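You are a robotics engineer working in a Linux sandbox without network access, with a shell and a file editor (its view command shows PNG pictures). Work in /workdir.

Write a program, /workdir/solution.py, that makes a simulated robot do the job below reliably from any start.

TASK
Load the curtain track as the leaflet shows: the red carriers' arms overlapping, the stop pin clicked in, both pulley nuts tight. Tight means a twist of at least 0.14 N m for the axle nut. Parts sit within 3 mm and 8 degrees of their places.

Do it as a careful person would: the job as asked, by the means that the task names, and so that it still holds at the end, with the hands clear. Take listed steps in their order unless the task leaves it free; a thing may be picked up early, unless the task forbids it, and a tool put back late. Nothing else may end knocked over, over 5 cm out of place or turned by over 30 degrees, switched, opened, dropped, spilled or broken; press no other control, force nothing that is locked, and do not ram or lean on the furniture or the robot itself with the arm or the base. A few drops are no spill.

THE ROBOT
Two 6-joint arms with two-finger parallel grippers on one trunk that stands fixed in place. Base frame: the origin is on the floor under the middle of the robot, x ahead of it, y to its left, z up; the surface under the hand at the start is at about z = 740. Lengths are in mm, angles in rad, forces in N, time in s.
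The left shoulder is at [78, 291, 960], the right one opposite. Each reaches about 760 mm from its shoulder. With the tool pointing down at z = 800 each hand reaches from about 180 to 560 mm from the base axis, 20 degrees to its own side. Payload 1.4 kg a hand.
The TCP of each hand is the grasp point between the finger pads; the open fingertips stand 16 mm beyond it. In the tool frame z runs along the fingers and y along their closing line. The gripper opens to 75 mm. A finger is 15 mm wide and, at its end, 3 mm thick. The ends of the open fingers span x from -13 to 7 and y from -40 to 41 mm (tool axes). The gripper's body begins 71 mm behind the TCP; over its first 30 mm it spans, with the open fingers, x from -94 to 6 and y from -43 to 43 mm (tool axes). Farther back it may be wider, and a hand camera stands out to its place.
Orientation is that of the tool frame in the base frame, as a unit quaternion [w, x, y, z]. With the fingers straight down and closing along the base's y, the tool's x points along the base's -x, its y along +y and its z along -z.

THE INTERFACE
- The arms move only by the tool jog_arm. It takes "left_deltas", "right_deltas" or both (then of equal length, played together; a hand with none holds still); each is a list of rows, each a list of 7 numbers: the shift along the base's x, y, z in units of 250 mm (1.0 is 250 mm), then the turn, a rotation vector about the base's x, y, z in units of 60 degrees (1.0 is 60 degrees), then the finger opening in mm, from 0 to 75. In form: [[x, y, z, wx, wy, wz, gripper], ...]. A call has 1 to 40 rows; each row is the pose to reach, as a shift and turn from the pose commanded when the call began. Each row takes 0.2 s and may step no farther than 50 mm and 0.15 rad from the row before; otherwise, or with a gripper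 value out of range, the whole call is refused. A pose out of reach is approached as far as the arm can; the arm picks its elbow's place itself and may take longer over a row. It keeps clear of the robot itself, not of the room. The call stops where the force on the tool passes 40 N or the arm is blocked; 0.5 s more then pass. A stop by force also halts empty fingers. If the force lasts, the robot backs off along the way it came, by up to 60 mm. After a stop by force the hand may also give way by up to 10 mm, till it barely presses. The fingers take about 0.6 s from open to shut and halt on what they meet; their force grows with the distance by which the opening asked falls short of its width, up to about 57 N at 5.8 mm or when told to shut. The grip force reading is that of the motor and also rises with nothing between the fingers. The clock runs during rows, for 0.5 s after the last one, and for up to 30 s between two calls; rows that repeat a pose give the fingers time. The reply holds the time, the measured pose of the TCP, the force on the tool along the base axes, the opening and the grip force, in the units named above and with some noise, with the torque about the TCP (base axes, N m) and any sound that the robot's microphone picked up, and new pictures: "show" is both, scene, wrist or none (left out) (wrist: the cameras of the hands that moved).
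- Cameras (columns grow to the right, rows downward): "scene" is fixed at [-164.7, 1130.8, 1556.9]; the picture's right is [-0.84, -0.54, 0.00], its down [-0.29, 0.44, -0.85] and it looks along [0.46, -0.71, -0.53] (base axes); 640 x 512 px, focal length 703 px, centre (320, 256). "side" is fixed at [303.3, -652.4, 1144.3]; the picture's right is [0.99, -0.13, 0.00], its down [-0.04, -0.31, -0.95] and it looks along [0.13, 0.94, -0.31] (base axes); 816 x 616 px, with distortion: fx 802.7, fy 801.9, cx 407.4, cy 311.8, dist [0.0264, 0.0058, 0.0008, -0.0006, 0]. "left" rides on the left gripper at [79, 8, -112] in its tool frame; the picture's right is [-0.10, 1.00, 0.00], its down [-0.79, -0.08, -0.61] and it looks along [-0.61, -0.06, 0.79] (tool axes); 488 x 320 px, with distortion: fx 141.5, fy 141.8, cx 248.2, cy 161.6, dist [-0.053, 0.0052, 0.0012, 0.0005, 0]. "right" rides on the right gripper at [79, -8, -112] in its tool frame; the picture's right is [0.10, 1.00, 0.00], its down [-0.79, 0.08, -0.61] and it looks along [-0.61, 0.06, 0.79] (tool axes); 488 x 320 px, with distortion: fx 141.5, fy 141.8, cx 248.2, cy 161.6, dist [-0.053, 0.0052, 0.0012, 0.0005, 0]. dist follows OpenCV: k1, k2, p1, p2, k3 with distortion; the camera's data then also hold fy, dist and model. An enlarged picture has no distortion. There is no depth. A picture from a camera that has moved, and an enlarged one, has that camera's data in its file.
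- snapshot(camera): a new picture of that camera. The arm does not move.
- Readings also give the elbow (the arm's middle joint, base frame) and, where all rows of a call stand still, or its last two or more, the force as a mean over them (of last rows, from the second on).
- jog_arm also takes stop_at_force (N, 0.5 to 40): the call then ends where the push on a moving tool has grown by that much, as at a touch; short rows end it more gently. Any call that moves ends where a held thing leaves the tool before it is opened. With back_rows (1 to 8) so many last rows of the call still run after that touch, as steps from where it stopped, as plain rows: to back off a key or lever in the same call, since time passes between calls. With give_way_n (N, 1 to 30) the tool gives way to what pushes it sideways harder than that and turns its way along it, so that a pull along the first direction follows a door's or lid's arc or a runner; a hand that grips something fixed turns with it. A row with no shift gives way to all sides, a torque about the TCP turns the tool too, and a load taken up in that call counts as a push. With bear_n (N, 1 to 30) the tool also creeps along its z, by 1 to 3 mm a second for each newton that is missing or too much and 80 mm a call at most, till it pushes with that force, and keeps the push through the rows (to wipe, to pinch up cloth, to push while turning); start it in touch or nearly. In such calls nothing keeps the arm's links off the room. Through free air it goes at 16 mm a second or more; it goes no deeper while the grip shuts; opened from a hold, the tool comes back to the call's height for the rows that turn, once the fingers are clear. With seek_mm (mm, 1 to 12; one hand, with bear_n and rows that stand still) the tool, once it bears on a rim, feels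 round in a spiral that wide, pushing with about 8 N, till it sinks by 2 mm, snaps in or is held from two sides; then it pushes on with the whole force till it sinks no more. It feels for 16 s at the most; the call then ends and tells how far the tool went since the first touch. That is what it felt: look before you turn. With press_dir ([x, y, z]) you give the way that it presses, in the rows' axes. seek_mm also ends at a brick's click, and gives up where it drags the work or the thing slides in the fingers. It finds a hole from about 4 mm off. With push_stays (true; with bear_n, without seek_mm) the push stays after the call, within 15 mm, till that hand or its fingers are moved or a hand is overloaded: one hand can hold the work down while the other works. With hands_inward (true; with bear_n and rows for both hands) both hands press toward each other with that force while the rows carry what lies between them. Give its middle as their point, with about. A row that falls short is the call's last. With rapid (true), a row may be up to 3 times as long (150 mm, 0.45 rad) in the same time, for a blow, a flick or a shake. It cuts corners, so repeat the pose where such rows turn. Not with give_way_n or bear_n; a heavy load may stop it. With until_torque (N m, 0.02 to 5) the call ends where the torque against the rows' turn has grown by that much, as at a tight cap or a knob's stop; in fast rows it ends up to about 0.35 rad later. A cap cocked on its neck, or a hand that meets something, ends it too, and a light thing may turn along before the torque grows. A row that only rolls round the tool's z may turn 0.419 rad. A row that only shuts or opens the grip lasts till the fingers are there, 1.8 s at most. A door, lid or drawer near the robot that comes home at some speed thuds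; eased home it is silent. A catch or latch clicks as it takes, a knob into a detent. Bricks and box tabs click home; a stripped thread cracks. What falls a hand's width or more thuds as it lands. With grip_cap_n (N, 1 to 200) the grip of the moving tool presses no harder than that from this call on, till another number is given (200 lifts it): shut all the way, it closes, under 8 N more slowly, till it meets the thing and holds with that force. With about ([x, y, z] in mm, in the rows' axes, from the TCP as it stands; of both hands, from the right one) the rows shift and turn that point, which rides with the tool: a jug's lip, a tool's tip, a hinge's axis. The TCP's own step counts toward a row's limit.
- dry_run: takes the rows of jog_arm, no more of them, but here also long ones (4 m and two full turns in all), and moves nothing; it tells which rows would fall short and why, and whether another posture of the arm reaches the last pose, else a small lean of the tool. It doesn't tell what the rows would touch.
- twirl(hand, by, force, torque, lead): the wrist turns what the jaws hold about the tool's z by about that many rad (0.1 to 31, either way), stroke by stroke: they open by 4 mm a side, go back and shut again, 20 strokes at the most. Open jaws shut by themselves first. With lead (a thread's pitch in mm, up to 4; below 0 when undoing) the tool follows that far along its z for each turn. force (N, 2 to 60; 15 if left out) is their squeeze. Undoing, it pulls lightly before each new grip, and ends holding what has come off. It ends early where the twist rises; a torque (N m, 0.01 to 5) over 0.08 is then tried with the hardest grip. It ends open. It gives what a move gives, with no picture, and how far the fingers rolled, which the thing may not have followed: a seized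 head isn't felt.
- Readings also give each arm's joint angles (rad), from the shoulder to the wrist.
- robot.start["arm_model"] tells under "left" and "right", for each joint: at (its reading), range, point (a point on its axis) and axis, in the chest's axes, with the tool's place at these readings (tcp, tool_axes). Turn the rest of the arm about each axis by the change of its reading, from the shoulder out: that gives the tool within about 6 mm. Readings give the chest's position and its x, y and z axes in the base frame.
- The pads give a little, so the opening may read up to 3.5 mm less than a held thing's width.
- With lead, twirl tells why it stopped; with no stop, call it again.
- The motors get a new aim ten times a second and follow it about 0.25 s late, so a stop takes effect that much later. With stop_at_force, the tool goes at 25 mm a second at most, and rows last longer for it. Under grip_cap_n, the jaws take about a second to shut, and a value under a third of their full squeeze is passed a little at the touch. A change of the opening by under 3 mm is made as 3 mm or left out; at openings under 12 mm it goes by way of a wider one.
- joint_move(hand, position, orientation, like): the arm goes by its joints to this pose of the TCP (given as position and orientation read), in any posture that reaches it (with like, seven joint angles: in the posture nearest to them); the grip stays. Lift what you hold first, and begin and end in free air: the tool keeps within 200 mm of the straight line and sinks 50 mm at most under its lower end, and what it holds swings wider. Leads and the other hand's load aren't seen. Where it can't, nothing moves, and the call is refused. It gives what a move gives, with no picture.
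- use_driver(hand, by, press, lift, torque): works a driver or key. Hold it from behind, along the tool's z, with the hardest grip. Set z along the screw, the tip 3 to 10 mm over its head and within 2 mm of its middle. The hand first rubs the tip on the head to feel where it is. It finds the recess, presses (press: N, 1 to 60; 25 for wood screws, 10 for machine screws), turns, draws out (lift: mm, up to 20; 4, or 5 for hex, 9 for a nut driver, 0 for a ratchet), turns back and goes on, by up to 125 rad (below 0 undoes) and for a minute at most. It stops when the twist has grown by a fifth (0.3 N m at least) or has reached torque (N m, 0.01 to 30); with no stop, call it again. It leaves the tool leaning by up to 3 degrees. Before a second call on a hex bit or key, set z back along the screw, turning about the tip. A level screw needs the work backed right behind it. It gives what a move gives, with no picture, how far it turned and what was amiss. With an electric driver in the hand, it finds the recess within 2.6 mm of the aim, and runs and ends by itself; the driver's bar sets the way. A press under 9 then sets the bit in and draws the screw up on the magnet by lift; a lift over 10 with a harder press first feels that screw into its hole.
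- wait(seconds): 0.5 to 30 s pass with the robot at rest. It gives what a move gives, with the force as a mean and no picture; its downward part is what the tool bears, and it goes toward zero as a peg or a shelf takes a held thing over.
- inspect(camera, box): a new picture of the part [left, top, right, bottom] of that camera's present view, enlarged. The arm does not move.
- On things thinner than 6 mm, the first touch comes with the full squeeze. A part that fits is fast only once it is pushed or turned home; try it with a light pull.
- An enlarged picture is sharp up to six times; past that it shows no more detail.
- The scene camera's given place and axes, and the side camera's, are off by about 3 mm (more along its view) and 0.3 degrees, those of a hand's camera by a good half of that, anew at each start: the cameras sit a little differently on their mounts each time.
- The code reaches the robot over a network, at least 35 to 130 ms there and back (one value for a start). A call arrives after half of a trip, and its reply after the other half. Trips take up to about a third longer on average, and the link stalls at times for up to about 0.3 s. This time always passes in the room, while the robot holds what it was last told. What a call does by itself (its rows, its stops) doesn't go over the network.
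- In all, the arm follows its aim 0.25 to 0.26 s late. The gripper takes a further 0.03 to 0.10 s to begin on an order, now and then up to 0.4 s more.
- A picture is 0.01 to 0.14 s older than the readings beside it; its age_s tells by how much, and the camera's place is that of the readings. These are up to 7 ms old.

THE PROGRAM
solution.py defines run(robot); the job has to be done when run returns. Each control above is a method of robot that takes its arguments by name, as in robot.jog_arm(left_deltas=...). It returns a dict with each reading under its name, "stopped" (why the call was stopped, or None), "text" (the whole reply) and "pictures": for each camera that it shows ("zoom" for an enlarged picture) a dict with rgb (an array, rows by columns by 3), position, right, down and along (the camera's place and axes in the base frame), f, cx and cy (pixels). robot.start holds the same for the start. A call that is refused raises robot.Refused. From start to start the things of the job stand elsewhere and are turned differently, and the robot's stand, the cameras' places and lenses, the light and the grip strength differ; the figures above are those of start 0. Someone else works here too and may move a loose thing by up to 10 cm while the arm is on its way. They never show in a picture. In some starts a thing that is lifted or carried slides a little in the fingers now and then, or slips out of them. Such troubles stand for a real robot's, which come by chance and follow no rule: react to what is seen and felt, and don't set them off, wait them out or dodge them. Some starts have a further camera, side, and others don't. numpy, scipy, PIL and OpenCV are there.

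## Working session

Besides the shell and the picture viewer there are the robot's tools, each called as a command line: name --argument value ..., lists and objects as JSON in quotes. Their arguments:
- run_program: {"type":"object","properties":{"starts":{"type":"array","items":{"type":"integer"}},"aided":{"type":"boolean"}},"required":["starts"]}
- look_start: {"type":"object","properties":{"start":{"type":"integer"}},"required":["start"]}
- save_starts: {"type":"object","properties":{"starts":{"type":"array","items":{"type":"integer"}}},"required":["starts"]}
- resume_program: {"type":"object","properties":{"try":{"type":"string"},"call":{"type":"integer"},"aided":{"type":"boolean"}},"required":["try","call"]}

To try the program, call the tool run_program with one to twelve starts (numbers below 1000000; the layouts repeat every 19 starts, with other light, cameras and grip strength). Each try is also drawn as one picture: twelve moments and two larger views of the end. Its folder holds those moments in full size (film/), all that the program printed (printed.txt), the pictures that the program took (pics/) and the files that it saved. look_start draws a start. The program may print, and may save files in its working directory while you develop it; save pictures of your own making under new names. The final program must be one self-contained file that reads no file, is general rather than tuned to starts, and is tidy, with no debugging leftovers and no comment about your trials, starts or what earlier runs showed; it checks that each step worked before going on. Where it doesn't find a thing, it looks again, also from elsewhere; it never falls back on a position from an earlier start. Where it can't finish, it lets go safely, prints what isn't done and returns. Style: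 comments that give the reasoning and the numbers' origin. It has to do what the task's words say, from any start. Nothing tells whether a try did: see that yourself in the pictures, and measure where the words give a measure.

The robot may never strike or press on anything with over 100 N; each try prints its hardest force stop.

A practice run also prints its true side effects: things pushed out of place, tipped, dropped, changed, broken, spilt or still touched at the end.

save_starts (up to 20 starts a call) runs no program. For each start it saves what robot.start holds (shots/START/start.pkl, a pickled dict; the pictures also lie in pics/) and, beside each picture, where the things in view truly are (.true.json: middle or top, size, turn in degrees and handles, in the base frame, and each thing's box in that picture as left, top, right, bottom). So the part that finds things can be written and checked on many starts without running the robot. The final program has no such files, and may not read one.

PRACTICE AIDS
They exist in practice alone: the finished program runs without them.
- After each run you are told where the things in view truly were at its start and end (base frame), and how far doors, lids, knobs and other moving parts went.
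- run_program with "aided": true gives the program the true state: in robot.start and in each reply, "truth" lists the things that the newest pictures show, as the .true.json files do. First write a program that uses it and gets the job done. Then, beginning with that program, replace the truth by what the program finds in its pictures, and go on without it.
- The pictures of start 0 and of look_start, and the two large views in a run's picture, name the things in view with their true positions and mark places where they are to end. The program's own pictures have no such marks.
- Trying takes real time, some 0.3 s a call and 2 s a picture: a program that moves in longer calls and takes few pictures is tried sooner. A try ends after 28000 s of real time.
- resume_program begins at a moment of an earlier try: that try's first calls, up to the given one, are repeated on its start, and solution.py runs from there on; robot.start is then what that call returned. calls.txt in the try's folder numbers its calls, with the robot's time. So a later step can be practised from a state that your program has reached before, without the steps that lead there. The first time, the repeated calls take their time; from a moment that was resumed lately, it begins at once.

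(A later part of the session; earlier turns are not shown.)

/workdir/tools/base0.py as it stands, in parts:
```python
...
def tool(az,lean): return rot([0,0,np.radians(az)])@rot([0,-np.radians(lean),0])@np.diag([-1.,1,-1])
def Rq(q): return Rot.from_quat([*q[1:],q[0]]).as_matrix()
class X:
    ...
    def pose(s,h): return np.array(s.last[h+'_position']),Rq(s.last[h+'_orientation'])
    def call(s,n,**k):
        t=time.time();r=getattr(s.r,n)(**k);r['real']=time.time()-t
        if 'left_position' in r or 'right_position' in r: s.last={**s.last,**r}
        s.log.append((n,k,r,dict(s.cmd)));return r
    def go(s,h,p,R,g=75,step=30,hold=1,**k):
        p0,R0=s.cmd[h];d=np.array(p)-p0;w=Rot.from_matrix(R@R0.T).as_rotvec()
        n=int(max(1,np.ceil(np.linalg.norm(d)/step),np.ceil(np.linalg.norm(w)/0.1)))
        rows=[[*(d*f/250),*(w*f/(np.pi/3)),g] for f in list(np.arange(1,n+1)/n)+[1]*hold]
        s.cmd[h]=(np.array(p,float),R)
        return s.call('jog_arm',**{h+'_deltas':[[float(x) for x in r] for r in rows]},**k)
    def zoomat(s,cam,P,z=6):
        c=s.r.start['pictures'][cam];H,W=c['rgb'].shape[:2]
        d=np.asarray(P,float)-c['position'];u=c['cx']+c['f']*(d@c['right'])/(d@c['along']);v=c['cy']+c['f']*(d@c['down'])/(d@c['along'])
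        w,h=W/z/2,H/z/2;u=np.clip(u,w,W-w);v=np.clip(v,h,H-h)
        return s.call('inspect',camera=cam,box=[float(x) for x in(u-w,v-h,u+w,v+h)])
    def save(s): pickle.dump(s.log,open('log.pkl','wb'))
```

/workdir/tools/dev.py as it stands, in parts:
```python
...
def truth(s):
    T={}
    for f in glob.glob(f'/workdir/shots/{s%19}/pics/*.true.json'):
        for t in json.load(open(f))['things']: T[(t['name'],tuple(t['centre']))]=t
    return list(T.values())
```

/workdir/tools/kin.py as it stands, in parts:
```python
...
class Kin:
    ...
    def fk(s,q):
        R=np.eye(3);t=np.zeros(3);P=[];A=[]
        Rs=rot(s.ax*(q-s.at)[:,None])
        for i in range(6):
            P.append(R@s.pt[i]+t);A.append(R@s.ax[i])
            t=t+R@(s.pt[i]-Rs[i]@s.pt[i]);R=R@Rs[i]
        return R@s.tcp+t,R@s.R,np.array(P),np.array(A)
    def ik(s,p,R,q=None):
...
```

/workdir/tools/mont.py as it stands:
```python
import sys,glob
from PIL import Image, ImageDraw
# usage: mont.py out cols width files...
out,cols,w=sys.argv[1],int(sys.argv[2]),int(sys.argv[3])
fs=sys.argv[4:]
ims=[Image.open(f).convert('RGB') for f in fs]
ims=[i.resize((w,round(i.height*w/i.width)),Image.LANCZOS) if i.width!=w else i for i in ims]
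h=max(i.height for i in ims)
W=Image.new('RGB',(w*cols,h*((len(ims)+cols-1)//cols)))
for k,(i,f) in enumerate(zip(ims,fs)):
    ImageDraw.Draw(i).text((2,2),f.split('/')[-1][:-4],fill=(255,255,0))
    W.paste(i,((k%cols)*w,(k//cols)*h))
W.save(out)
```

View /workdir/start0/pics/000_scene.png

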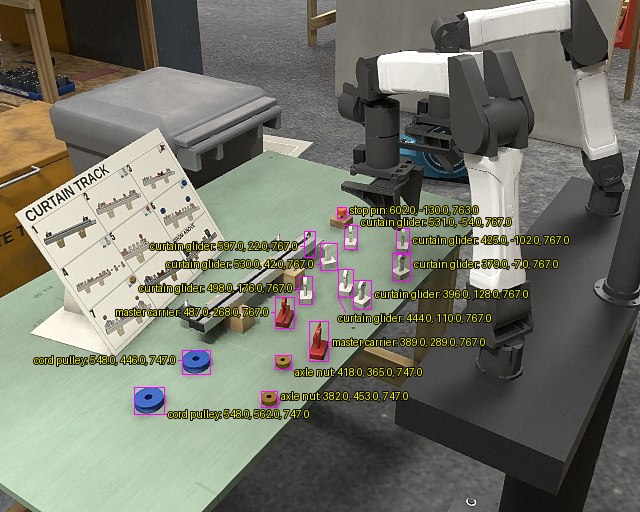

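View /workdir/start0/pics/000_side.png

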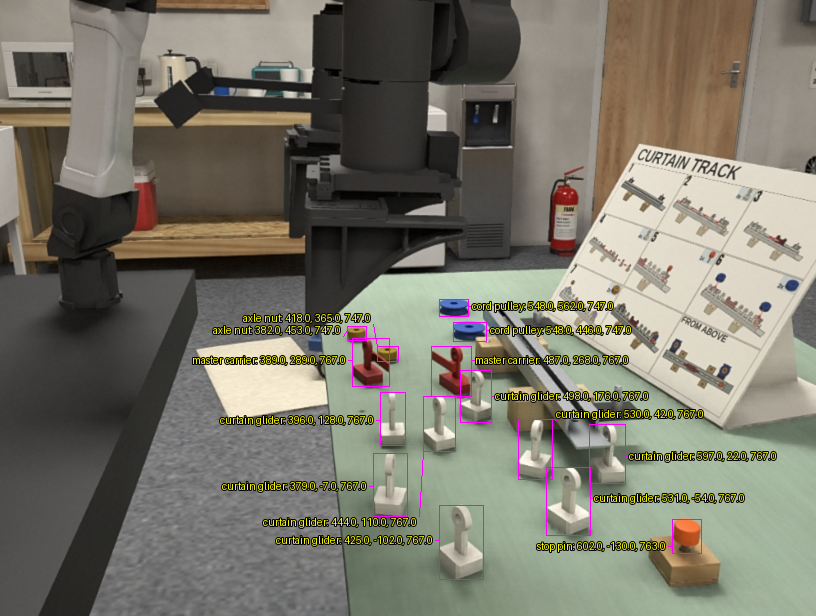

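```bash
cd /workdir && cat solution.py tools/fitfinger.py; cat /tmp/cal1.py /tmp/cal2.py; ls runs/002_start5 runs/002_start5/pics | head -50
```

```text
import numpy as np, pickle, time, os
from scipy.spatial.transform import Rotation as Rot
def rot(v): return Rot.from_rotvec(v).as_matrix()
def tool(az,lean): return rot([0,0,np.radians(az)])@rot([0,-np.radians(lean),0])@np.diag([-1.,1,-1])
def Rq(q): return Rot.from_quat([*q[1:],q[0]]).as_matrix()
class X:
    def __init__(s,robot):
        s.r=robot;s.last=robot.start;s.log=[('start',{},robot.start,None)]
        s.cmd={h:s.pose(h) for h in('left','right')}
    def pose(s,h): return np.array(s.last[h+'_position']),Rq(s.last[h+'_orientation'])
    def call(s,n,**k):
        t=time.time();r=getattr(s.r,n)(**k);r['real']=time.time()-t
        if 'left_position' in r or 'right_position' in r: s.last={**s.last,**r}
        s.log.append((n,k,r,dict(s.cmd)));return r
    def go(s,h,p,R,g=75,step=30,hold=1,**k):
        p0,R0=s.cmd[h];d=np.array(p)-p0;w=Rot.from_matrix(R@R0.T).as_rotvec()
        n=int(max(1,np.ceil(np.linalg.norm(d)/step),np.ceil(np.linalg.norm(w)/0.1)))
        rows=[[*(d*f/250),*(w*f/(np.pi/3)),g] for f in list(np.arange(1,n+1)/n)+[1]*hold]
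        s.cmd[h]=(np.array(p,float),R)
        return s.call('jog_arm',**{h+'_deltas':[[float(x) for x in r] for r in rows]},**k)
    def zoomat(s,cam,P,z=6):
        c=s.r.start['pictures'][cam];H,W=c['rgb'].shape[:2]
        d=np.asarray(P,float)-c['position'];u=c['cx']+c['f']*(d@c['right'])/(d@c['along']);v=c['cy']+c['f']*(d@c['down'])/(d@c['along'])
        w,h=W/z/2,H/z/2;u=np.clip(u,w,W-w);v=np.clip(v,h,H-h)
        return s.call('inspect',camera=cam,box=[float(x) for x in(u-w,v-h,u+w,v+h)])
    def save(s): pickle.dump(s.log,open('log.pkl','wb'))
class Kin:
    def __init__(s,m,chest=(0,0,960)):
        use=[i for i,r in enumerate(m['range']) if r[1]>r[0]]; s.use=use
        s.at=np.array(m['at'])[use]; s.rng=np.array(m['range'])[use]
        s.pt=np.array(m['point'])[use]+chest; s.ax=np.array(m['axis'])[use]; s.ax/=np.linalg.norm(s.ax,axis=1)[:,None]
        s.tcp=np.array(m['tcp'])+chest; s.R=Rot.from_matrix(np.array(m['tool_axes']).T).as_matrix()
    def fk(s,q):
        R=np.eye(3);t=np.zeros(3);P=[];A=[]
        Rs=rot(s.ax*(q-s.at)[:,None])
        for i in range(6):
            P.append(R@s.pt[i]+t);A.append(R@s.ax[i])
            t=t+R@(s.pt[i]-Rs[i]@s.pt[i]);R=R@Rs[i]
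        return R@s.tcp+t,R@s.R,np.array(P),np.array(A)
    def ik(s,p,R,q=None):
        q=s.at.copy() if q is None else q.copy()
        for it in range(80):
            pp,RR,P,A=s.fk(q)
            e=np.r_[p-pp,200*Rot.from_matrix(R@RR.T).as_rotvec()]
            if np.linalg.norm(e)<0.01: break
            J=np.r_[np.cross(A,pp-P).T,200*A.T]
            d=np.linalg.solve(J.T@J+20*np.eye(6),J.T@e)
            d*=min(1,0.3/abs(d).max())
            q=np.clip(q+d,s.rng[:,0],s.rng[:,1]); q[2]=min(q[2],2.93)
        return q,np.linalg.norm(e)
def goq(x,K,qs,g=40,**k):
    p0,R0=x.cmd['left'];rows=[]
    for q in qs:
        p,R,_,_=K.fk(q);rows.append([float(v) for v in(*((p-p0)/250),*(Rot.from_matrix(R@R0.T).as_rotvec()/(np.pi/3)),g)])
    x.cmd['left']=(p,R)
    return x.call('jog_arm',left_deltas=rows,**k)
def run(robot):
    x=X(robot);K=Kin(robot.start['arm_model']['left']);rng=np.random.default_rng(0)
    try:
        x.go('right',(300,-450,980),tool(0,0))
        p=np.array([576,25,880.]);R=tool(0,38)
        x.go('left',p,R,g=40)
        q0,_=K.ik(p,R)
        for j in range(0):
            st=[2,5,5,4,2,2][j]*1e-3
            for k in [*range(1,11),*range(9,-11,-1),*range(-9,1)]:
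                goq(x,K,[q0+np.eye(6)[j]*k*st])
        x.call('wait',seconds=1)
        amp=np.array([8,26,-22,-15,12,12])*1e-3
        for mode in range(3):
          for t in range(10):
            q=q0+rng.normal(0,.02,6)
            goq(x,K,[q,q])
            if mode==0: goq(x,K,[q+amp*a for a in(1,1,-.85,-.85,.7,.7,-.6,-.6,.5,.5,-.4,-.4,.3,-.3,.15,0)])
            if mode==1: goq(x,K,[q]*15)
            if mode==2: goq(x,K,[q]*4,g=10)
        x.go('left',(520,580,800),tool(0,35),g=0)
        for z in [*range(775,700,-5),*range(705,780,10)]:
            x.go('left',(520,580,z),tool(0,35),g=0,hold=2,show='wrist' if z in(730,735) else 'none')
        x.go('left',(520,580,850),tool(0,35),g=0)
    finally: x.save()
import sys;sys.path.insert(0,'/workdir/tools')
import shapes
from shapes import *
from base0 import Rq
import inspect
src=inspect.getsource(refine).replace("sh=build(p);d=[build({**p,k:p[k]+.01}) for k in free];","").replace("            f=Fit(","            sh=build(p,g[0][0].g);d=[build({**p,k:p[k]+.01},g[0][0].g) for k in free]\n            f=Fit(").replace("g[2],doubt,","g[2],(doubt:=g[0][0].doubt),")
exec(src)
Z=[16,14.5,-4,-22,-44]
FP=dict(z0=14.5,z2=-6,z3=-28,n0=4,n1=5.5,n2=6.5,n3=7,n4=8.5,f0=-4.5,f1=-6.5,f2=-22,f3=-41,f4=-58,t0=2.2,t1=3,t2=7,t3=17,t4=25,i0=-0.1,i2=.1,i3=1,i4=2,k=.1)
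def fingers(p,g):
    q=dict(p,z1=p['z0']-1.2,i1=p['i0'],z4=-45);S=[]
    for s in(-1,1):
        sec=[[(q[f'n{i}'],s*(g/2+q[f'i{i}']),q[f'z{i}']),(q[f'n{i}'],s*(g/2+q[f't{i}']),q[f'z{i}']),(q[f'f{i}'],s*(g/2+q[f't{i}']-q['k']*(q[f'n{i}']-q[f'f{i}'])),q[f'z{i}']),(q[f'f{i}'],s*(g/2+q[f'i{i}']),q[f'z{i}'])] for i in range(5)]
        S+=[Solid(sec[:3],9),Solid(sec[2:4],9),Solid(sec[3:],9,crisp=False)]
    return Shape(S)
groups=[]
for run,cam in [('006_start6','side'),('005_start6',0),('005_start13',0),('005_start3',0)]:
    L=pickle.load(open(f'runs/{run}/log.pkl','rb'))
    for i,(n,k,r,cmd) in enumerate(L):
        if n=='inspect' and (cam or k['box']==[166,115,330,223]) and L[i-1][0]=='jog_arm':
            h='left' if cam else k['camera'];pr=L[i-1][2];T=pose(pr[h+'_position']);T[:3,:3]=Rq(pr[h+'_orientation'])
            v=View(r['pictures']['zoom']);v.g=pr[h+'_opening'];v.doubt=[6,6,6,.02,.02,.04] if cam else [1.5,1.5,1.5,.003,.003,.003]
            if not cam and v.g==75: print(h,to_six(inv(T)@v.T)*[1,1,1,1000,1000,1000])
            if cam: T=T@pose(turn=np.array([-1,.3,2.7])*DEG)
            sh=fingers(FP,v.g);T1=search(v,sh,[T],40 if cam else 16,2)[0]
            groups.append([[v],T1,T])
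p=refine(fingers,FP,groups,list(FP),None,scales=(5,5,4,4,3,3,2,2,1.5,1,1),sig=1)
for g in groups[6:]: print(g[0][0].g,(inv(g[2])@g[1])[:3,3],round(g[3],2),end=' | ' if g[0][0].g>1 else '\n')
sheet([draw(groups[a][0][0],[(fingers(p,groups[a][0][0].g),groups[a][1])],k=1.3)[260:680,150:790] for a in (1,2,5)]+[draw(groups[a][0][0],[(fingers(p,groups[a][0][0].g),groups[a][1])],k=1.3) for a in (6,16,21)],3)
import sys;sys.path.insert(0,'/workdir/tools')
from dev import *
from base0 import Rq
import time
TT=upright(577,45.5,740)
def world(s):
    B=[]
    for t in truth(s):
        T=upright(*t['centre'][:2],t['foot_top_z'][0],(t['yaw']+90)*DEG)
        if 'carrier' in t['name']: T=T@pose((0,12,0))
        sh={'curtain glider':GLIDER,'master carrier':CARRIER,'cord pulley':PULLEY,'axle nut':NUT,'stop pin':PIN}.get(t['name'])
        if sh: B.append((sh,T))
    return B
if __name__=='__main__':
  s=int(sys.argv[1]);out=[]
  L=pickle.load(open(f'runs/005_start{s}/log.pkl','rb'));B=world(s);C={}
  for i,(n,k,r,cmd) in enumerate(L):
    if n=='jog_arm' and k.get('show')=='wrist':
        h='left' if 'left_deltas' in k else 'right'
        v=View(r['pictures'][h]);z=View(L[i+1][2]['pictures']['zoom']);v.T=z.T
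        Tr=pose(r[h+'_position']);Tr[:3,:3]=Rq(r[h+'_orientation'])
        cands=[v.T@pose((0,0,d),(0,b*DEG,a*DEG))@inv(v.T)@TT for a in(-6,-4,-2,0,2,4,6) for b in (-3,0,3) for d in(-8,0,8)]
        fs=[Fit([v],TRACK,TT,[20,20,20,.1,.1,.1],B,scales=(2,1.5,1,.7),start=T,spacing=3) for T in search(v,TRACK,cands,30,1.5,keep=4)]
        f=max(fs,key=lambda f:f.support)
        f=Fit([v,z],TRACK,TT,[20,20,20,.1,.1,.1],B,scales=(1.5,1,.7,.6),start=f.T,spacing=3)
        E=inv(Tr)@TT@inv(f.T)@Tr
        out.append(dict(h=h,i=i,Tr=Tr,E=E,cam=z.T,f=f.T,info=f.information,sup=f.support,q=r[h+'_joint angles'],F=r[h+'_contact_force'],M=r[h+'_wrist_torque'],cmd=cmd[h]))
  pickle.dump((out,L[0][2]['arm_model']),open(f'/tmp/cal{s}.pkl','wb'))
  if s==6:
    for o in out[::2]: print(o['h'],o['i'],o['Tr'][:3,3].round(),o['Tr'][:3,:3]@o['E'][:3,3],turn_of(o['E'])/DEG,round(o['sup'],2))
import sys;sys.path.insert(0,'/workdir/tools')
from dev import *
from kin import Kin
def grav(P,A,p,R):
    ms=[(1,1.4,(P[1]+P[2])/2),(2,1.0,(P[2]+P[3])/2),(3,.45,(P[3]+P[4])/2),(4,.4,P[5]),(5,.7,P[5]+R[:,2]*55)]
    return np.array([sum(m*9.81e-3*np.cross(c-P[j],[0,0,-1])@A[j] for l,m,c in ms if l>=j) for j in range(6)])
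for s in (6,13,3):
  out,am=pickle.load(open(f'/tmp/cal{s}.pkl','rb'))
  for h in('left','right'):
    K=Kin(am[h]);D=[]
    for o in out:
        if o['h']!=h: continue
        q,_=K.ik(o['Tr'][:3,3],o['Tr'][:3,:3],np.array(o['q'])[K.use]);p,R,P,A=K.fk(q);qc,_=K.ik(*o['cmd'],q)
        J=np.r_[np.cross(A,p-P).T,A.T];Jt=np.r_[R.T@J[:3],R.T@J[3:]]
        tau=J.T@np.r_[np.array(o['F'])/1000,o['M']]
        if o['sup']>.55: D.append((q,qc-q,tau,grav(P,A,p,R),Jt,to_six(o['E'])))
    print(s,h,len(D))
    W=np.array([1,1,1,250,250,250])

    for name,feat in [('off',lambda d:[np.ones(6)]),('sgn',lambda d:[np.ones(6),np.tanh(d[1]*500)*[1,0,0,0,0,1]]),('grav+sgn',lambda d:[np.ones(6),d[3]/3,np.tanh(d[1]*500)*[1,0,0,0,0,1]+np.tanh(d[3]*20)*[0,0,0,0,1,0]]),('grav+sgnall',lambda d:[np.ones(6),d[3]/3,np.tanh(d[1]*500)]),('grav+sgn+q',lambda d:[np.ones(6),d[3]/3,np.tanh(d[1]*500),d[0]-D[0][0]])]:
        def Wd(d):
            p,R,_,_=K.fk(d[0]);return np.r_[np.c_[R.T*3,R.T@np.cross(np.eye(3),p-[577,200,740]).T*.002],np.c_[np.zeros((3,3)),R.T*.002]]
        X=np.concatenate([np.concatenate([d[4]*f*.03 for f in feat(d)]+[Wd(d),np.diag([1.5,1.5,1.5,.003,.003,.003])],1)*W[:,None] for d in D]);y=np.concatenate([d[5]*W for d in D])
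        w=np.ones(len(y))
        for it in range(10):
            c=np.linalg.solve((X.T*w)@X+np.eye(X.shape[1])*.3,(X.T*w)@y);r=(y-X@c).reshape(-1,6);n=np.linalg.norm(r,axis=1);w=np.repeat(1/(1+(n/3)**4),6)
        print('   ',name,(n>5).sum(),r[n<5].std(0), ((c[:6]*30).round(0),(c[6:12]*10).round(0),(c[12:18]*30).round(1),c[-12:-9]*3,c[-6:-3]*1.5) if name in('grav+sgn',) else '')
runs/002_start5:
calls.txt
film
film.png
pics
printed.txt
solution.py

runs/002_start5/pics:
000_left.json
000_left.png
000_right.json
000_right.png
000_scene.json
000_scene.png
000_side.json
000_side.png
001_zoom.json
001_zoom.png
002_zoom.json
002_zoom.png
003_zoom.json
003_zoom.png
004_zoom.json
004_zoom.png
005_zoom.json
005_zoom.png
006_zoom.json
006_zoom.png
007_zoom.json
007_zoom.png
008_zoom.json
008_zoom.png
009_zoom.json
009_zoom.png
010_zoom.json
010_zoom.png
```

```bash
cd /workdir && python -c "import matplotlib; print(matplotlib.__version__)"; cat > /tmp/f1.py <<'E'
import sys;sys.path.insert(0,'/workdir/tools')
from dev import *
from kin import Kin
from base0 import Rq
L=pickle.load(open('runs/007_start6/log.pkl','rb'))
print(L[0][2]['arm_model']['left'])
print(L[5][2]['text'])
print([ (k,type(v).__name__) for k,v in L[5][2].items()])
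K=Kin(L[0][2]['arm_model']['left'])
Q=[];C=[];T=[]
for n,k,r,cmd in L[2:]:
    if n!='jog_arm': continue
    q,_=K.ik(np.array(r['left_position']),Rq(r['left_orientation']),np.array(r['left_joint angles'])[K.use]);qc,_=K.ik(*cmd['left'],q)
    p,R,P,A=K.fk(q);J=np.r_[np.cross(A,p-P).T,A.T]
    Q.append(q);C.append(qc);T.append(J.T@np.r_[np.array(r['left_contact_force'])/1000,r['left_wrist_torque']])
Q=np.array(Q);C=np.array(C);T=np.array(T);print(C[0])
for j in range(6):
    s=slice(1+40*j,41+40*j)
    print(j,'cmd',' '.join('%3d'%x for x in np.round((C[s,j]-C[0,j])*1000)))
    print(j,'  q',' '.join('%3d'%x for x in np.round((Q[s,j]-C[0,j])*1000)))
E
OMP_NUM_THREADS=1 python /tmp/f1.py
```

```text
{'at': [-0.65921, 0.07889, 0.0, 1.73765, 1.31668, 1.58319, -0.65485], 'range': [[-2.58309, 3.01942], [-1.53589, 2.05949], [0.0, 0.0], [0.03491, 3.05433], [-1.53589, 1.53589], [0.03491, 3.10669], [-2.05949, 2.05949]], 'point': [[60.0, 300.0, -40.9], [75.8, 312.2, 0.0], [75.8, 312.2, 0.0], [92.3, 325.0, 263.2], [291.6, 479.5, 261.8], [323.3, 504.1, 188.1], [292.1, 480.4, 152.5]], 'axis': [[0.0, 0.0, -1.0], [-0.6125, 0.7904, 0.0], [0.0, 0.0, 0.0], [-0.6125, 0.7904, 0.0], [-0.6125, 0.7904, 0.0], [0.7904, 0.6125, 0.0084], [0.0009, -0.015, 0.9999]], 'slides': [False, False, False, False, False, False, False], 'tcp': [248.0, 482.2, 21.5], 'tool_axes': [[-1.0, -0.0045, 0.0009], [-0.0044, 0.9999, 0.015], [-0.0009, 0.015, -0.9999]]}
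time: 10.4
left_position: [577.1, 23.9, 885.4]
left_orientation: [0.331, 0.001, 0.944, -0.006]
left_contact_force: [0.1, -0.1, 0.6]
left_wrist_torque: [0.04, -0.01, -0.01]
left_opening: 40.0
left_finger_force: 0.1
left_joint angles: [0.55, 0.927, 0.0, 0.944, 0.668, 1.892, 0.447]
left_elbow: [257.0, 178.9, 1118.9]
right_position: [295.6, -451.0, 980.8]
right_orientation: [-0.001, 0.003, 1.0, -0.004]
right_contact_force: [-0.4, 0.1, -0.2]
right_wrist_torque: [0.01, 0.0, -0.03]
right_opening: 75.0
right_finger_force: 0.1
right_joint angles: [-0.492, 0.171, 0.0, 1.637, 1.332, 1.58, -0.485]
right_elbow: [117.1, -331.0, 1220.1]
left joints allow a turn about the tool's z of: [2.443, -1.571]
chest position: [-0.0, 0.0, 960.0]
chest axes: [[1.0, 0.0, 0.0], [0.0, 1.0, 0.0], [0.0, 0.0, 1.0]]
[('stopped', 'NoneType'), ('text', 'str'), ('time', 'float'), ('left_position', 'list'), ('left_orientation', 'list'), ('left_contact_force', 'list'), ('left_wrist_torque', 'list'), ('left_opening', 'float'), ('left_finger_force', 'float'), ('left_joint angles', 'list'), ('left_elbow', 'list'), ('right_position', 'list'), ('right_orientation', 'list'), ('right_contact_force', 'list'), ('right_wrist_torque', 'list'), ('right_opening', 'float'), ('right_finger_force', 'float'), ('right_joint angles', 'list'), ('right_elbow', 'list'), ("left joints allow a turn about the tool's z of", 'list'), ('chest position', 'list'), ('chest axes', 'list'), ('pictures', 'dict'), ('real', 'float')]
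[0.55 0.94 0.93 0.68 1.9  0.45]
0 cmd   2   4   6   8  10  12  14  16  18  20  18  16  14  12  10   8   6   4   2   0  -2  -4  -6  -8 -10 -12 -14 -16 -18 -20 -18 -16 -14 -12 -10  -8  -6  -4  -2   0
0   q  -4  -3  -1   3   4   6   8  11  12  15  14  14  12  13  10   8   8   7   6   5   3   2  -2  -3  -5  -7 -10 -12 -13 -15 -15 -14 -14 -11 -11 -10  -9  -9  -9  -7
1 cmd   5  10  15  20  25  30  35  40  45  50  45  40  35  30  25  20  15  10   5   0  -5 -10 -15 -20 -25 -30 -35 -40 -45 -50 -45 -40 -35 -30 -25 -20 -15 -10  -5   0
1   q -12 -13  -4   4   7   3  14  24  24  35  32  33  34  33  31  30  30  29  19  20  12  11   2  -2  -3 -10 -11 -24 -26 -30 -29 -30 -30 -29 -31 -31 -29 -28 -27 -24
2 cmd   5  10  15  20  25  30  35  40  45  50  45  40  35  30  25  20  15  10   5   0  -5 -10 -15 -20 -25 -30 -35 -40 -45 -50 -45 -40 -35 -30 -25 -20 -15 -10  -5   0
2   q   7  14  14  26  26  24  31  40  43  52  49  47  39  38  33  26  20  11  14  19   8   1   0  -9 -19 -15 -22 -27 -45 -50 -47 -29 -23 -26 -24  -9 -12 -13   5   5
3 cmd   4   8  12  16  20  24  28  32  36  40  36  32  28  24  20  16  12   8   4   0  -4  -8 -12 -16 -20 -24 -28 -32 -36 -40 -36 -32 -28 -24 -20 -16 -12  -8  -4   0
3   q   0   3   2  13  13  14  23  24  24  32  36  35  26  28  27  15  14  11  10   3   5   2  -8  -8  -8 -20 -21 -36 -38 -41 -51 -38 -36 -36 -38 -20 -21 -21  -4  -6
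4 cmd   2   4   6   8  10  12  14  16  18  20  18  16  14  12  10   8   6   4   2   0  -2  -4  -6  -8 -10 -12 -14 -16 -18 -20 -18 -16 -14 -12 -10  -8  -6  -4  -2   0
4   q   0   0   0   3   3   3   3   7   7  11  11  11  11  10  10  10   9   8   5   5   5   5  -1   1  -3  -3  -3  -8 -10 -10 -10 -10 -11 -10 -10 -11 -11  -7  -7  -8
5 cmd   2   4   6   8  10  12  14  16  18  20  18  16  14  12  10   8   6   4   2   0  -2  -4  -6  -8 -10 -12 -14 -16 -18 -20 -18 -16 -14 -12 -10  -8  -6  -4  -2   0
5   q   1   2   6   6   6   6   8   8   8   8   8   8   8   8   8   6   6   6   6   6   1   1   1   1  -3  -3  -4  -5  -7 -11 -11 -11 -12  -9 -10 -10 -10 -10  -5  -4Traceback (most recent call last):
  File "<string>", line 1, in <module>
    import matplotlib; print(matplotlib.__version__)
    ^^^^^^^^^^^^^^^^^
ModuleNotFoundError: No module named 'matplotlib'
```

```bash
cd /workdir && cat > /tmp/p1.py <<'E'
def goq(x,K,qs,g=40,**k):
    p0,R0=x.cmd['left'];rows=[]
    for q in qs:
        p,R,_,_=K.fk(q);rows.append([float(v) for v in(*((p-p0)/250),*(Rot.from_matrix(R@R0.T).as_rotvec()/(np.pi/3)),g)])
    x.cmd['left']=(p,R)
    return x.call('jog_arm',left_deltas=rows,**k)
def jm(x,h,p,R):
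    q=Rot.from_matrix(R).as_quat();x.cmd[h]=(np.array(p,float),R)
    return x.call('joint_move',hand=h,position=[float(v) for v in p],orientation=[float(v) for v in(q[3],*q[:3])])
def run(robot):
    x=X(robot);K=Kin(robot.start['arm_model']['left']);rng=np.random.default_rng(0);res=[]
    try:
        x.go('right',(300,-450,980),tool(0,0))
        print(jm(x,'left',(330,200,980),tool(0,0))['text'][:300])
        for pi,(p,R) in enumerate([((576,25,880.),tool(0,38)),((629,375,880.),tool(0,38))]):
          p=np.array(p);x.go('left',p,R,g=40);q0,_=K.ik(p,R)
          up=K.ik(p+[0,0,25],R,q0)[0]-q0
          amp=np.array([8,26,-22,-15,12,12])*1e-3;amp2=np.array([9,36,-45,25,14,14])*1e-3
          for mode in range(6):
            x.go('left',p,R,g=40)
            for t in range(8):
              q=q0+rng.normal(0,.008,6)
              if mode==0: rows=[q+amp*a for a in(1,1,-.85,-.85,.7,.7,-.6,-.6,.5,.5,-.4,-.4,.3,-.3,.15,0)]
              if mode==1: rows=[q+amp2*1.6*(-1)**i*(1-i/11) for i in range(12)]
              if mode==2: rows=[q+amp2*1.6*(-1)**i*(1-i/29) for i in range(30)]
              if mode==3: rows=[q+up*a for a in(.7,1.4,1.4,1.4,.9,.4,0)]
              if mode==4: rows=[q-amp2*a for a in(2.5,2.5,2.5,0)]
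              if mode==5: rows=[q+amp*1.6*(-1)**i*(1-i/15) for i in range(16)]
              r=goq(x,K,rows);pm,Rm=x.pose('left');qm=K.ik(pm,Rm,q)[0]
              res.append((pi,mode,pm-K.fk(q)[0],qm-q,r['real']))
        pickle.dump(res,open('res.pkl','wb'))
        x.go('left',(500,560,880),tool(-20,35),g=0)
        x.go('left',(500,560,790),tool(-20,35),g=0)
        for z in [*range(775,700,-5),*range(705,780,10)]:
            x.go('left',(500,560,z),tool(-20,35),g=0,hold=2,show='wrist' if z in(730,) else 'none')
            if z==725: x.zoomat('scene',(500,560,750));x.call('inspect',camera='left',box=[207,130,289,184])
        x.go('left',(500,560,850),tool(-20,35),g=0)
    finally: x.save()
E
sed -i 's/; q\[2\]=min(q\[2\],2.93)/; q[2]=max(q[2],0.27)/' tools/kin.py
(cat tools/base0.py; sed -n '/^class Kin/,/return q,np.linalg.norm(e)/p' tools/kin.py; cat /tmp/p1.py) > solution.py
python - <<'E'
import sys;sys.path.insert(0,'/workdir/tools')
from dev import *
for t in truth(6): print(t['name'],t['centre'],t.get('yaw'),t.get('size'))
print(truth(6)[0])
E
```

```text
curtain glider [530.0, 226.0, 767.0] -87.0 [30.0, 26.0, 54.0]
curtain glider [422.0, 53.0, 767.0] -105.0 [30.0, 26.0, 54.0]
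curtain glider [415.0, -14.0, 767.0] -81.0 [30.0, 26.0, 54.0]
curtain glider [421.0, -115.0, 767.0] -68.0 [30.0, 26.0, 54.0]
master carrier [476.0, 401.0, 767.0] -71.0 [68.0, 26.0, 54.0]
master carrier [402.0, 238.0, 767.0] 72.0 [68.0, 26.0, 54.0]
curtain glider [430.0, 130.0, 767.0] -113.0 [30.0, 26.0, 54.0]
curtain glider [489.0, 168.0, 767.0] -104.0 [30.0, 26.0, 54.0]
curtain glider [518.0, 81.0, 767.0] -88.0 [30.0, 26.0, 54.0]
curtain glider [522.0, -30.0, 767.0] -102.0 [30.0, 26.0, 54.0]
cord pulley [556.0, 454.0, 747.0] -54.0 [47.0, 47.0, 14.0]
cord pulley [436.0, 518.0, 747.0] -67.0 [47.0, 47.0, 14.0]
stop pin [602.0, -130.0, 763.0] -90.0 [20.0, 20.0, 38.0]
axle nut [384.0, 368.0, 747.0] 174.0 [26.0, 26.0, 14.0]
axle nut [387.0, 454.0, 747.0] 151.0 [26.0, 26.0, 14.0]
{'name': 'curtain glider', 'centre': [530.0, 226.0, 767.0], 'size': [30.0, 26.0, 54.0], 'yaw': -87.0, 'tilt': 0, 'foot_top_z': [740.0, 794.0]}
```

run_program --starts '[6]'

```text
start 6: the program ran to its end; ended at 392 s after 142 calls; force stops 0; side effects: none; picture: runs/009_start6/film.png
truly, at the start (base frame, mm): curtain glider middle [530.0, 226.0, 767.0], turned -87.0 degrees; curtain glider middle [422.0, 53.0, 767.0], turned -105.0 degrees; curtain glider middle [415.0, -14.0, 767.0], turned -81.0 degrees; curtain glider middle [421.0, -115.0, 767.0], turned -68.0 degrees; master carrier middle [476.0, 401.0, 767.0], turned -71.0 degrees; master carrier middle [402.0, 238.0, 767.0], turned 72.0 degrees; curtain glider middle [430.0, 130.0, 767.0], turned -113.0 degrees; curtain glider middle [489.0, 168.0, 767.0], turned -104.0 degrees; curtain glider middle [518.0, 81.0, 767.0], turned -88.0 degrees; curtain glider middle [522.0, -30.0, 767.0], turned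 -102.0 degrees; cord pulley middle [556.0, 454.0, 747.0], turned -54.0 degrees; cord pulley middle [436.0, 518.0, 747.0], turned -67.0 degrees; stop pin middle [602.0, -130.0, 763.0], turned -90.0 degrees; axle nut middle [384.0, 368.0, 747.0], turned 174.0 degrees; axle nut middle [387.0, 454.0, 747.0], turned 151.0 degrees
truly, at the end (base frame, mm): curtain glider middle [530.0, 226.0, 767.0], turned -87.0 degrees; curtain glider middle [422.0, 53.0, 767.0], turned -105.0 degrees; curtain glider middle [415.0, -14.0, 767.0], turned -81.0 degrees; curtain glider middle [421.0, -115.0, 767.0], turned -68.0 degrees; master carrier middle [476.0, 401.0, 767.0], turned -71.0 degrees; master carrier middle [402.0, 238.0, 767.0], turned 72.0 degrees; curtain glider middle [430.0, 130.0, 767.0], turned -113.0 degrees; curtain glider middle [489.0, 168.0, 767.0], turned -104.0 degrees; curtain glider middle [518.0, 81.0, 767.0], turned -88.0 degrees; curtain glider middle [522.0, -30.0, 767.0], turned -102.0 degrees; cord pulley middle [556.0, 454.0, 747.0], turned -54.0 degrees; cord pulley middle [436.0, 518.0, 747.0], turned -67.0 degrees; stop pin middle [602.0, -130.0, 763.0], turned -90.0 degrees; axle nut middle [384.0, 368.0, 747.0], turned 174.0 degrees; axle nut middle [387.0, 454.0, 747.0], turned 151.0 degrees
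time: 4.5
left_position: [330.0, 199.6, 980.1]
left_orientation: [0.006, 0.003, 1.0, -0.005]
left_contact_force: [-0.7, 0.1, -1.1]
left_wrist_torque: [-0.01, 0.02, -0.03]
left_opening: 75.0
left_finger_force: 0.1
left_joint angles: [0.307, 0.206, 0.0, 1.595, 1.325, 1.566, 0.302]
left_elbow: [130.0,
```

```bash
cd /workdir; cat > /tmp/f2.py <<'E'
import sys;sys.path.insert(0,'/workdir/tools')
from dev import *
from kin import Kin
from base0 import Rq
np.set_printoptions(precision=1)
R_=pickle.load(open('runs/009_start6/res.pkl','rb'))
for pi in(0,1):
  for m in range(6):
    a=[r for r in R_ if r[:2]==(pi,m)];P=np.array([r[2] for r in a]);Q=np.array([r[3] for r in a])*1000
    print(pi,m,P.mean(0),P.std(0),Q.mean(0),Q.std(0),round(np.mean([r[4] for r in a]),2))
L=pickle.load(open('runs/009_start6/log.pkl','rb'))
K=Kin(L[0][2]['arm_model']['left'])
for n,k,r,cmd in L[-28:]:
    if n!='jog_arm': continue
    q,_=K.ik(np.array(r['left_position']),Rq(r['left_orientation']),np.array(r['left_joint angles'])[K.use]);qc,_=K.ik(*cmd['left'],q)
    p,R,P,A=K.fk(q);J=np.r_[np.cross(A,p-P).T,A.T]
    print(cmd['left'][0][2],r['left_position'],r['left_contact_force'],((qc-q)*1000).round(),(J.T@np.r_[np.array(r['left_contact_force'])/1000,r['left_wrist_torque']]*100).round(),r['left_opening'],r['left_finger_force'])
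E
OMP_NUM_THREADS=1 python /tmp/f2.py; ls runs/009_start6/pics
```

```text
0 0 [-1.2  0.6 -3.2] [0.8 0.9 2.3] [ 0.   2.7  4.7  0.1 -0.8  0.1] [1.4 2.4 7.8 4.6 2.6 1.3] 1.77
0 1 [-1.   0.5 -1.6] [0.5 0.8 1.6] [ 0.1  0.   4.6 -0.1 -0.1  0.1] [1.  3.6 5.2 3.6 1.9 0.7] 1.49
0 2 [-0.9 -0.1 -1.4] [0.5 0.7 2.1] [ 0.7  0.9  2.2  0.8 -0.9 -0.9] [1.1 3.9 2.3 2.3 1.4 1.4] 3.09
0 3 [0.1 0.5 0.3] [1.2 2.3 4.3] [-1.   3.8 -9.9  9.9 -0.8 -0.7] [3.8 4.9 9.5 8.4 4.6 6.4] 0.99
0 4 [ 2.9  1.8 10.6] [0.8 0.7 0.8] [ -6.4 -26.6  17.2 -17.5  -5.6  -6.7] [0.8 3.2 7.4 6.5 1.8 3.4] 0.68
0 5 [-0.9  0.1 -2.2] [1.  0.6 1.9] [ 0.4  2.1  2.6  0.5 -1.4 -1.3] [1.3 4.5 8.7 5.8 1.9 1.7] 1.77
1 0 [-1.2 -0.3 -3.3] [0.9 0.8 2.1] [ 0.   3.2  4.6 -1.2 -0.8 -0.1] [1.4 2.2 4.3 4.1 1.4 1.3] 1.9
1 1 [-1.1 -0.1 -1.7] [0.6 0.7 0.9] [-0.2  0.2  4.4 -0.2 -0.8 -1.2] [1.3 3.1 6.8 6.9 1.8 1.6] 1.46
1 2 [-0.8 -0.  -2.4] [0.5 0.2 1. ] [-0.3  3.   2.3 -0.3 -0.5 -0.5] [0.5 1.9 3.  2.4 1.4 1.4] 3.25
1 3 [ 0.5 -0.1  5.2] [0.8 1.8 3.1] [ 1.2 -7.7 -4.5  6.1  3.5  0.7] [2.6 5.2 6.3 3.6 4.6 6.1] 0.93
1 4 [0.8 3.3 8.6] [0.5 0.8 1.6] [ -5.9 -20.5  11.6 -12.1  -3.3  -7.2] [1.5 4.8 4.7 4.  3.9 2.3] 0.69
1 5 [-0.8 -0.4 -2.8] [0.6 0.4 1.3] [ 0.6  3.9  1.7  0.2  0.7 -0.3] [0.9 2.5 3.8 3.3 1.8 1. ] 1.76
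775.0 [500.6, 561.7, 783.0] [-0.1, 0.0, 0.3] [ -0.  15.   7. -16.  -7.  -2.] [ -3. -12.  -5.   1.   1.  -0.] 0.0 40.4
770.0 [501.3, 561.6, 778.1] [-1.2, 0.7, 0.2] [ -1.  14.  10. -17.  -7.  -3.] [-62.   2.  15.  13.  23.  -2.] 0.0 39.7
765.0 [501.7, 562.2, 773.6] [0.4, -0.4, -0.5] [ -0.  15.   9. -14.  -7.  -3.] [30. 25. 13.  3. -7.  0.] 0.0 40.0
760.0 [501.9, 562.5, 768.8] [-0.4, 0.2, -1.0] [ -0.  14.  11. -16.  -7.  -2.] [-20.  53.  35.  11.  10.   1.] 0.0 40.0
755.0 [502.2, 562.5, 762.4] [-0.2, 0.2, 1.1] [ -1.  10.  14. -16.  -8.  -1.] [-19. -51. -27.  -3.   3.   4.] 0.0 40.3
750.0 [503.3, 563.2, 759.1] [0.0, 0.0, 0.4] [ -1.  12.  16. -16.  -7.  -2.] [ -2. -20. -11.  -3.   2.   0.] 0.0 40.2
745.0 [503.3, 563.5, 758.7] [-1.8, -0.4, 3.6] [  0.  22.  16. -25.  -5.  -1.] [ -31. -148.  -45.   12.   -5.    2.] 0.0 39.5
740.0 [503.3, 563.3, 758.5] [-2.2, -0.8, 4.6] [ -0.  34.  16. -36.  -5.  -2.] [ -18. -178.  -45.   26.  -12.    3.] 0.0 40.0
735.0 [503.4, 563.0, 758.3] [-3.2, -0.6, 5.9] [  1.  43.  18. -50.  -0.  -1.] [ -58. -229.  -57.   34.   -7.    8.] 0.0 39.7
730.0 [504.1, 562.4, 758.2] [-4.9, -0.8, 10.4] [  0.  55.  17. -57.   3.  -5.] [ -90. -419. -128.   41.  -25.   11.] 0.0 40.1
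725.0 [504.1, 562.4, 757.8] [-6.1, -1.2, 11.0] [  1.  64.  19. -71.   5.  -4.] [-105. -426. -104.   63.  -17.   12.] 0.0 40.1
720.0 [504.0, 562.5, 757.5] [-6.5, -1.5, 13.8] [  3.  75.  18. -80.  11.  -5.] [ -97. -549. -159.   62.  -38.   14.] 0.0 40.1
715.0 [504.0, 562.5, 757.2] [-8.9, -2.0, 14.2] [  4.  87.  16. -88.  13. -11.] [-142. -524.  -91.  109.  -21.   20.] 0.0 39.2
710.0 [503.9, 562.8, 756.7] [-10.0, -2.3, 17.4] [  7.  96.  17. -99.  21. -14.] [-155. -657. -140.  116.  -35.   23.] 0.0 39.9
705.0 [503.7, 563.2, 756.3] [-11.4, -2.7, 19.8] [  12.  106.   15. -107.   33.  -17.] [-170. -745. -155.  134.  -51.   27.] 0.0 40.2
705.0 [503.7, 563.2, 756.3] [-11.7, -2.9, 19.9] [  12.  106.   15. -107.   33.  -17.] [-176. -745. -147.  140.  -46.   31.] 0.0 39.9
715.0 [503.7, 563.3, 756.9] [-7.5, -1.4, 16.5] [ 13.  83.  16. -84.  35. -17.] [-136. -663. -204.   64.  -46.   25.] 0.0 40.3
725.0 [503.9, 563.0, 757.5] [-5.9, -1.5, 14.3] [ 12.  61.  18. -62.  35. -18.] [ -88. -581. -188.   49.  -50.   21.] 0.0 40.2
735.0 [504.0, 563.0, 758.0] [-3.9, -0.5, 10.8] [ 12.  38.  19. -40.  35. -18.] [ -79. -456. -172.   18.  -32.   12.] 0.0 40.1
745.0 [503.8, 562.9, 758.8] [-1.1, 0.3, 6.9] [ 12.  18.  16. -17.  35. -18.] [ -39. -318. -160.  -20.  -25.    3.] 0.0 40.0
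755.0 [504.3, 562.4, 759.3] [-0.2, 1.2, 3.6] [  8.  -3.  16.   3.  26. -18.] [ -60. -188. -120.  -35.    0.   -3.] 0.0 40.0
765.0 [503.4, 561.8, 759.9] [1.1, 0.7, 1.4] [  4. -20.  10.  21.  14. -13.] [ -3. -94. -84. -37. -11.  -1.] 0.0 40.3
775.0 [499.3, 559.1, 767.5] [1.5, 1.3, -0.1] [  4. -19.   2.  10.  11. -13.] [-20. -34. -68. -46.   2.  -5.] 0.0 40.5
850.0 [497.1, 556.9, 837.5] [0.2, -0.1, -0.3] [  3. -20. -13.  11.  11. -10.] [ 4. 15.  7.  1. -3.  7.] 0.0 39.9
000_left.json
000_left.png
000_right.json
000_right.png
000_scene.json
000_scene.png
000_side.json
000_side.png
160_left.json
160_left.png
162_zoom.json
162_zoom.png
163_zoom.json
163_zoom.png
171_zoom.json
171_zoom.png
172_zoom.json
172_zoom.png
```

```bash
cd /workdir && python tools/mont.py pics/m.png 2 640 runs/009_start6/pics/162_zoom.png runs/009_start6/pics/163_zoom.png runs/009_start6/pics/160_left.png; ls runs/009_start6/film
```

```text
00_0s.png
01_24s.png
02_53s.png
03_72s.png
04_92s.png
05_119s.png
06_142s.png
07_184s.png
08_220s.png
09_262s.png
10_334s.png
11_392s.png
```

View /workdir/pics/m.png

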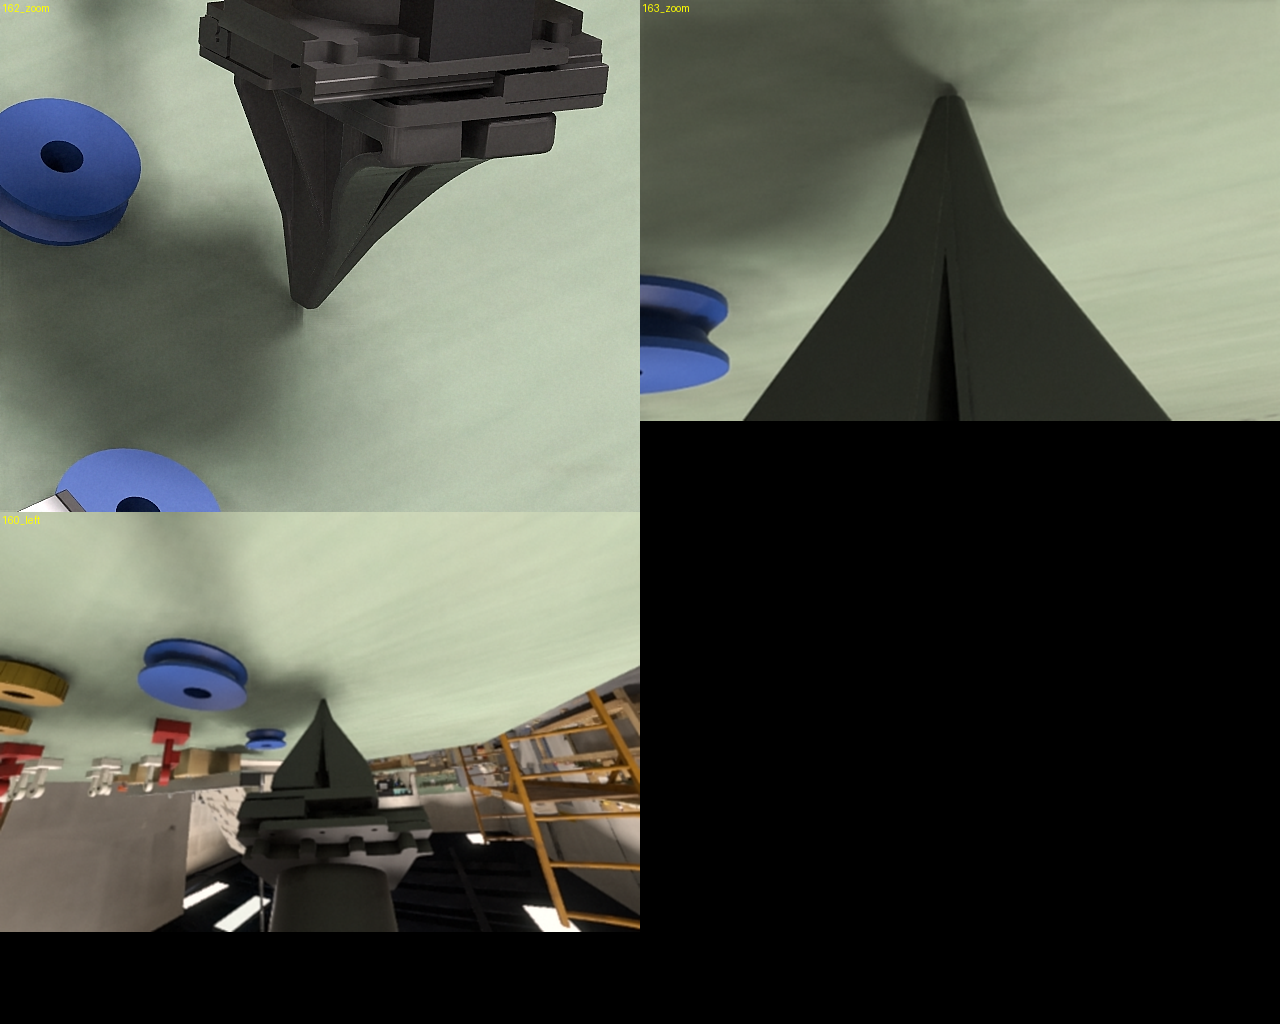

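```bash
cd /workdir && ls /tmp/*.py | grep -v lib_; rm -f /tmp/lib_*.py; grep -l tracks.pkl /tmp/*.py tools/*.py; cat $(grep -l "dump.*tracks.pkl" /tmp/*.py); python - <<'E'
import pickle,numpy as np
for run in('004_start6','009_start6'):
  L=pickle.load(open(f'runs/{run}/log.pkl','rb'))
  seen=0
  for n,k,r,c in L:
    if n=='inspect' and seen<2 and (k['camera']!='scene' or run=='009_start6'):
        seen+=1;print(k,{a:(np.round(b,6).tolist() if not isinstance(b,str) else b) for a,b in r['pictures']['zoom'].items() if a!='rgb'},list(r))
print({a:b for a,b in L[0][2]['pictures']['left'].items() if a!='rgb'})
print({a:b for a,b in L[0][2]['pictures']['scene'].items() if a!='rgb'})
E
```

```text
/tmp/cal1.py
/tmp/cal2.py
/tmp/f1.py
/tmp/f2.py
/tmp/p1.py
/tmp/t.py
{'camera': 'left', 'box': [166, 105, 330, 213]} {'position': [297.8, 308.6, 999.1], 'right': [0.1039, 0.9945, 0.0104], 'down': [0.6731, -0.078, 0.7354], 'along': [0.7322, -0.0694, -0.6775], 'f': 409.4, 'cx': 244.9, 'cy': 168.7, 'age_s': 0.038} ['stopped', 'text', '2.89 times; it has an f, cx and cy of its own', 'truth', 'pictures', 'real']
{'camera': 'left', 'box': [166, 105, 330, 213]} {'position': [357.9, 160.5, 969.6], 'right': [0.0954, 0.9946, 0.0405], 'down': [0.4624, -0.0804, 0.883], 'along': [0.8815, -0.0656, -0.4676], 'f': 409.4, 'cx': 244.9, 'cy': 168.7, 'age_s': 0.052} ['stopped', 'text', '2.89 times; it has an f, cx and cy of its own', 'truth', 'pictures', 'real']
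{'camera': 'scene', 'box': [521.9743300714584, 130.71093341477146, 628.6409967381252, 216.04426674810477]} {'position': [949.4, -192.4, 1639.2], 'right': [0.4569, 0.8895, 0.0], 'down': [0.7506, -0.3855, -0.5367], 'along': [-0.4774, 0.2452, -0.8438], 'f': 3796.5, 'cx': -1212.4, 'cy': 752.1, 'age_s': 0.051} ['stopped', 'text', '6.00 times; it has an f, cx and cy of its own', 'pictures', 'real']
{'camera': 'left', 'box': [207, 130, 289, 184]} {'position': [385.2, 612.4, 803.5], 'right': [0.4126, 0.9087, 0.0634], 'down': [0.2375, -0.1745, 0.9556], 'along': [0.8795, -0.3792, -0.2878], 'f': 835.3, 'cx': 245.0, 'cy': 188.0, 'age_s': 0.041} ['stopped', 'text', '5.90 times; it has an f, cx and cy of its own', 'pictures', 'real']
{'position': array([ 170.4,  487.3, 1093.7]), 'right': array([0.094 , 0.9954, 0.0153]), 'down': array([ 0.7873, -0.0838,  0.6109]), 'along': array([ 0.6094, -0.0453, -0.7915]), 'f': 141.5, 'cx': 248.2, 'cy': 161.6, 'fy': 141.8, 'dist': array([-0.053 ,  0.0052,  0.0012,  0.0005,  0.    ]), 'model': 'radial', 'age_s': 0.056}
{'position': array([ 949.4, -192.4, 1639.2]), 'right': array([0.4569, 0.8895, 0.    ]), 'down': array([ 0.7506, -0.3855, -0.5367]), 'along': array([-0.4774,  0.2452, -0.8438]), 'f': 632.5, 'cx': 320.0, 'cy': 256.0, 'age_s': 0.049}
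```

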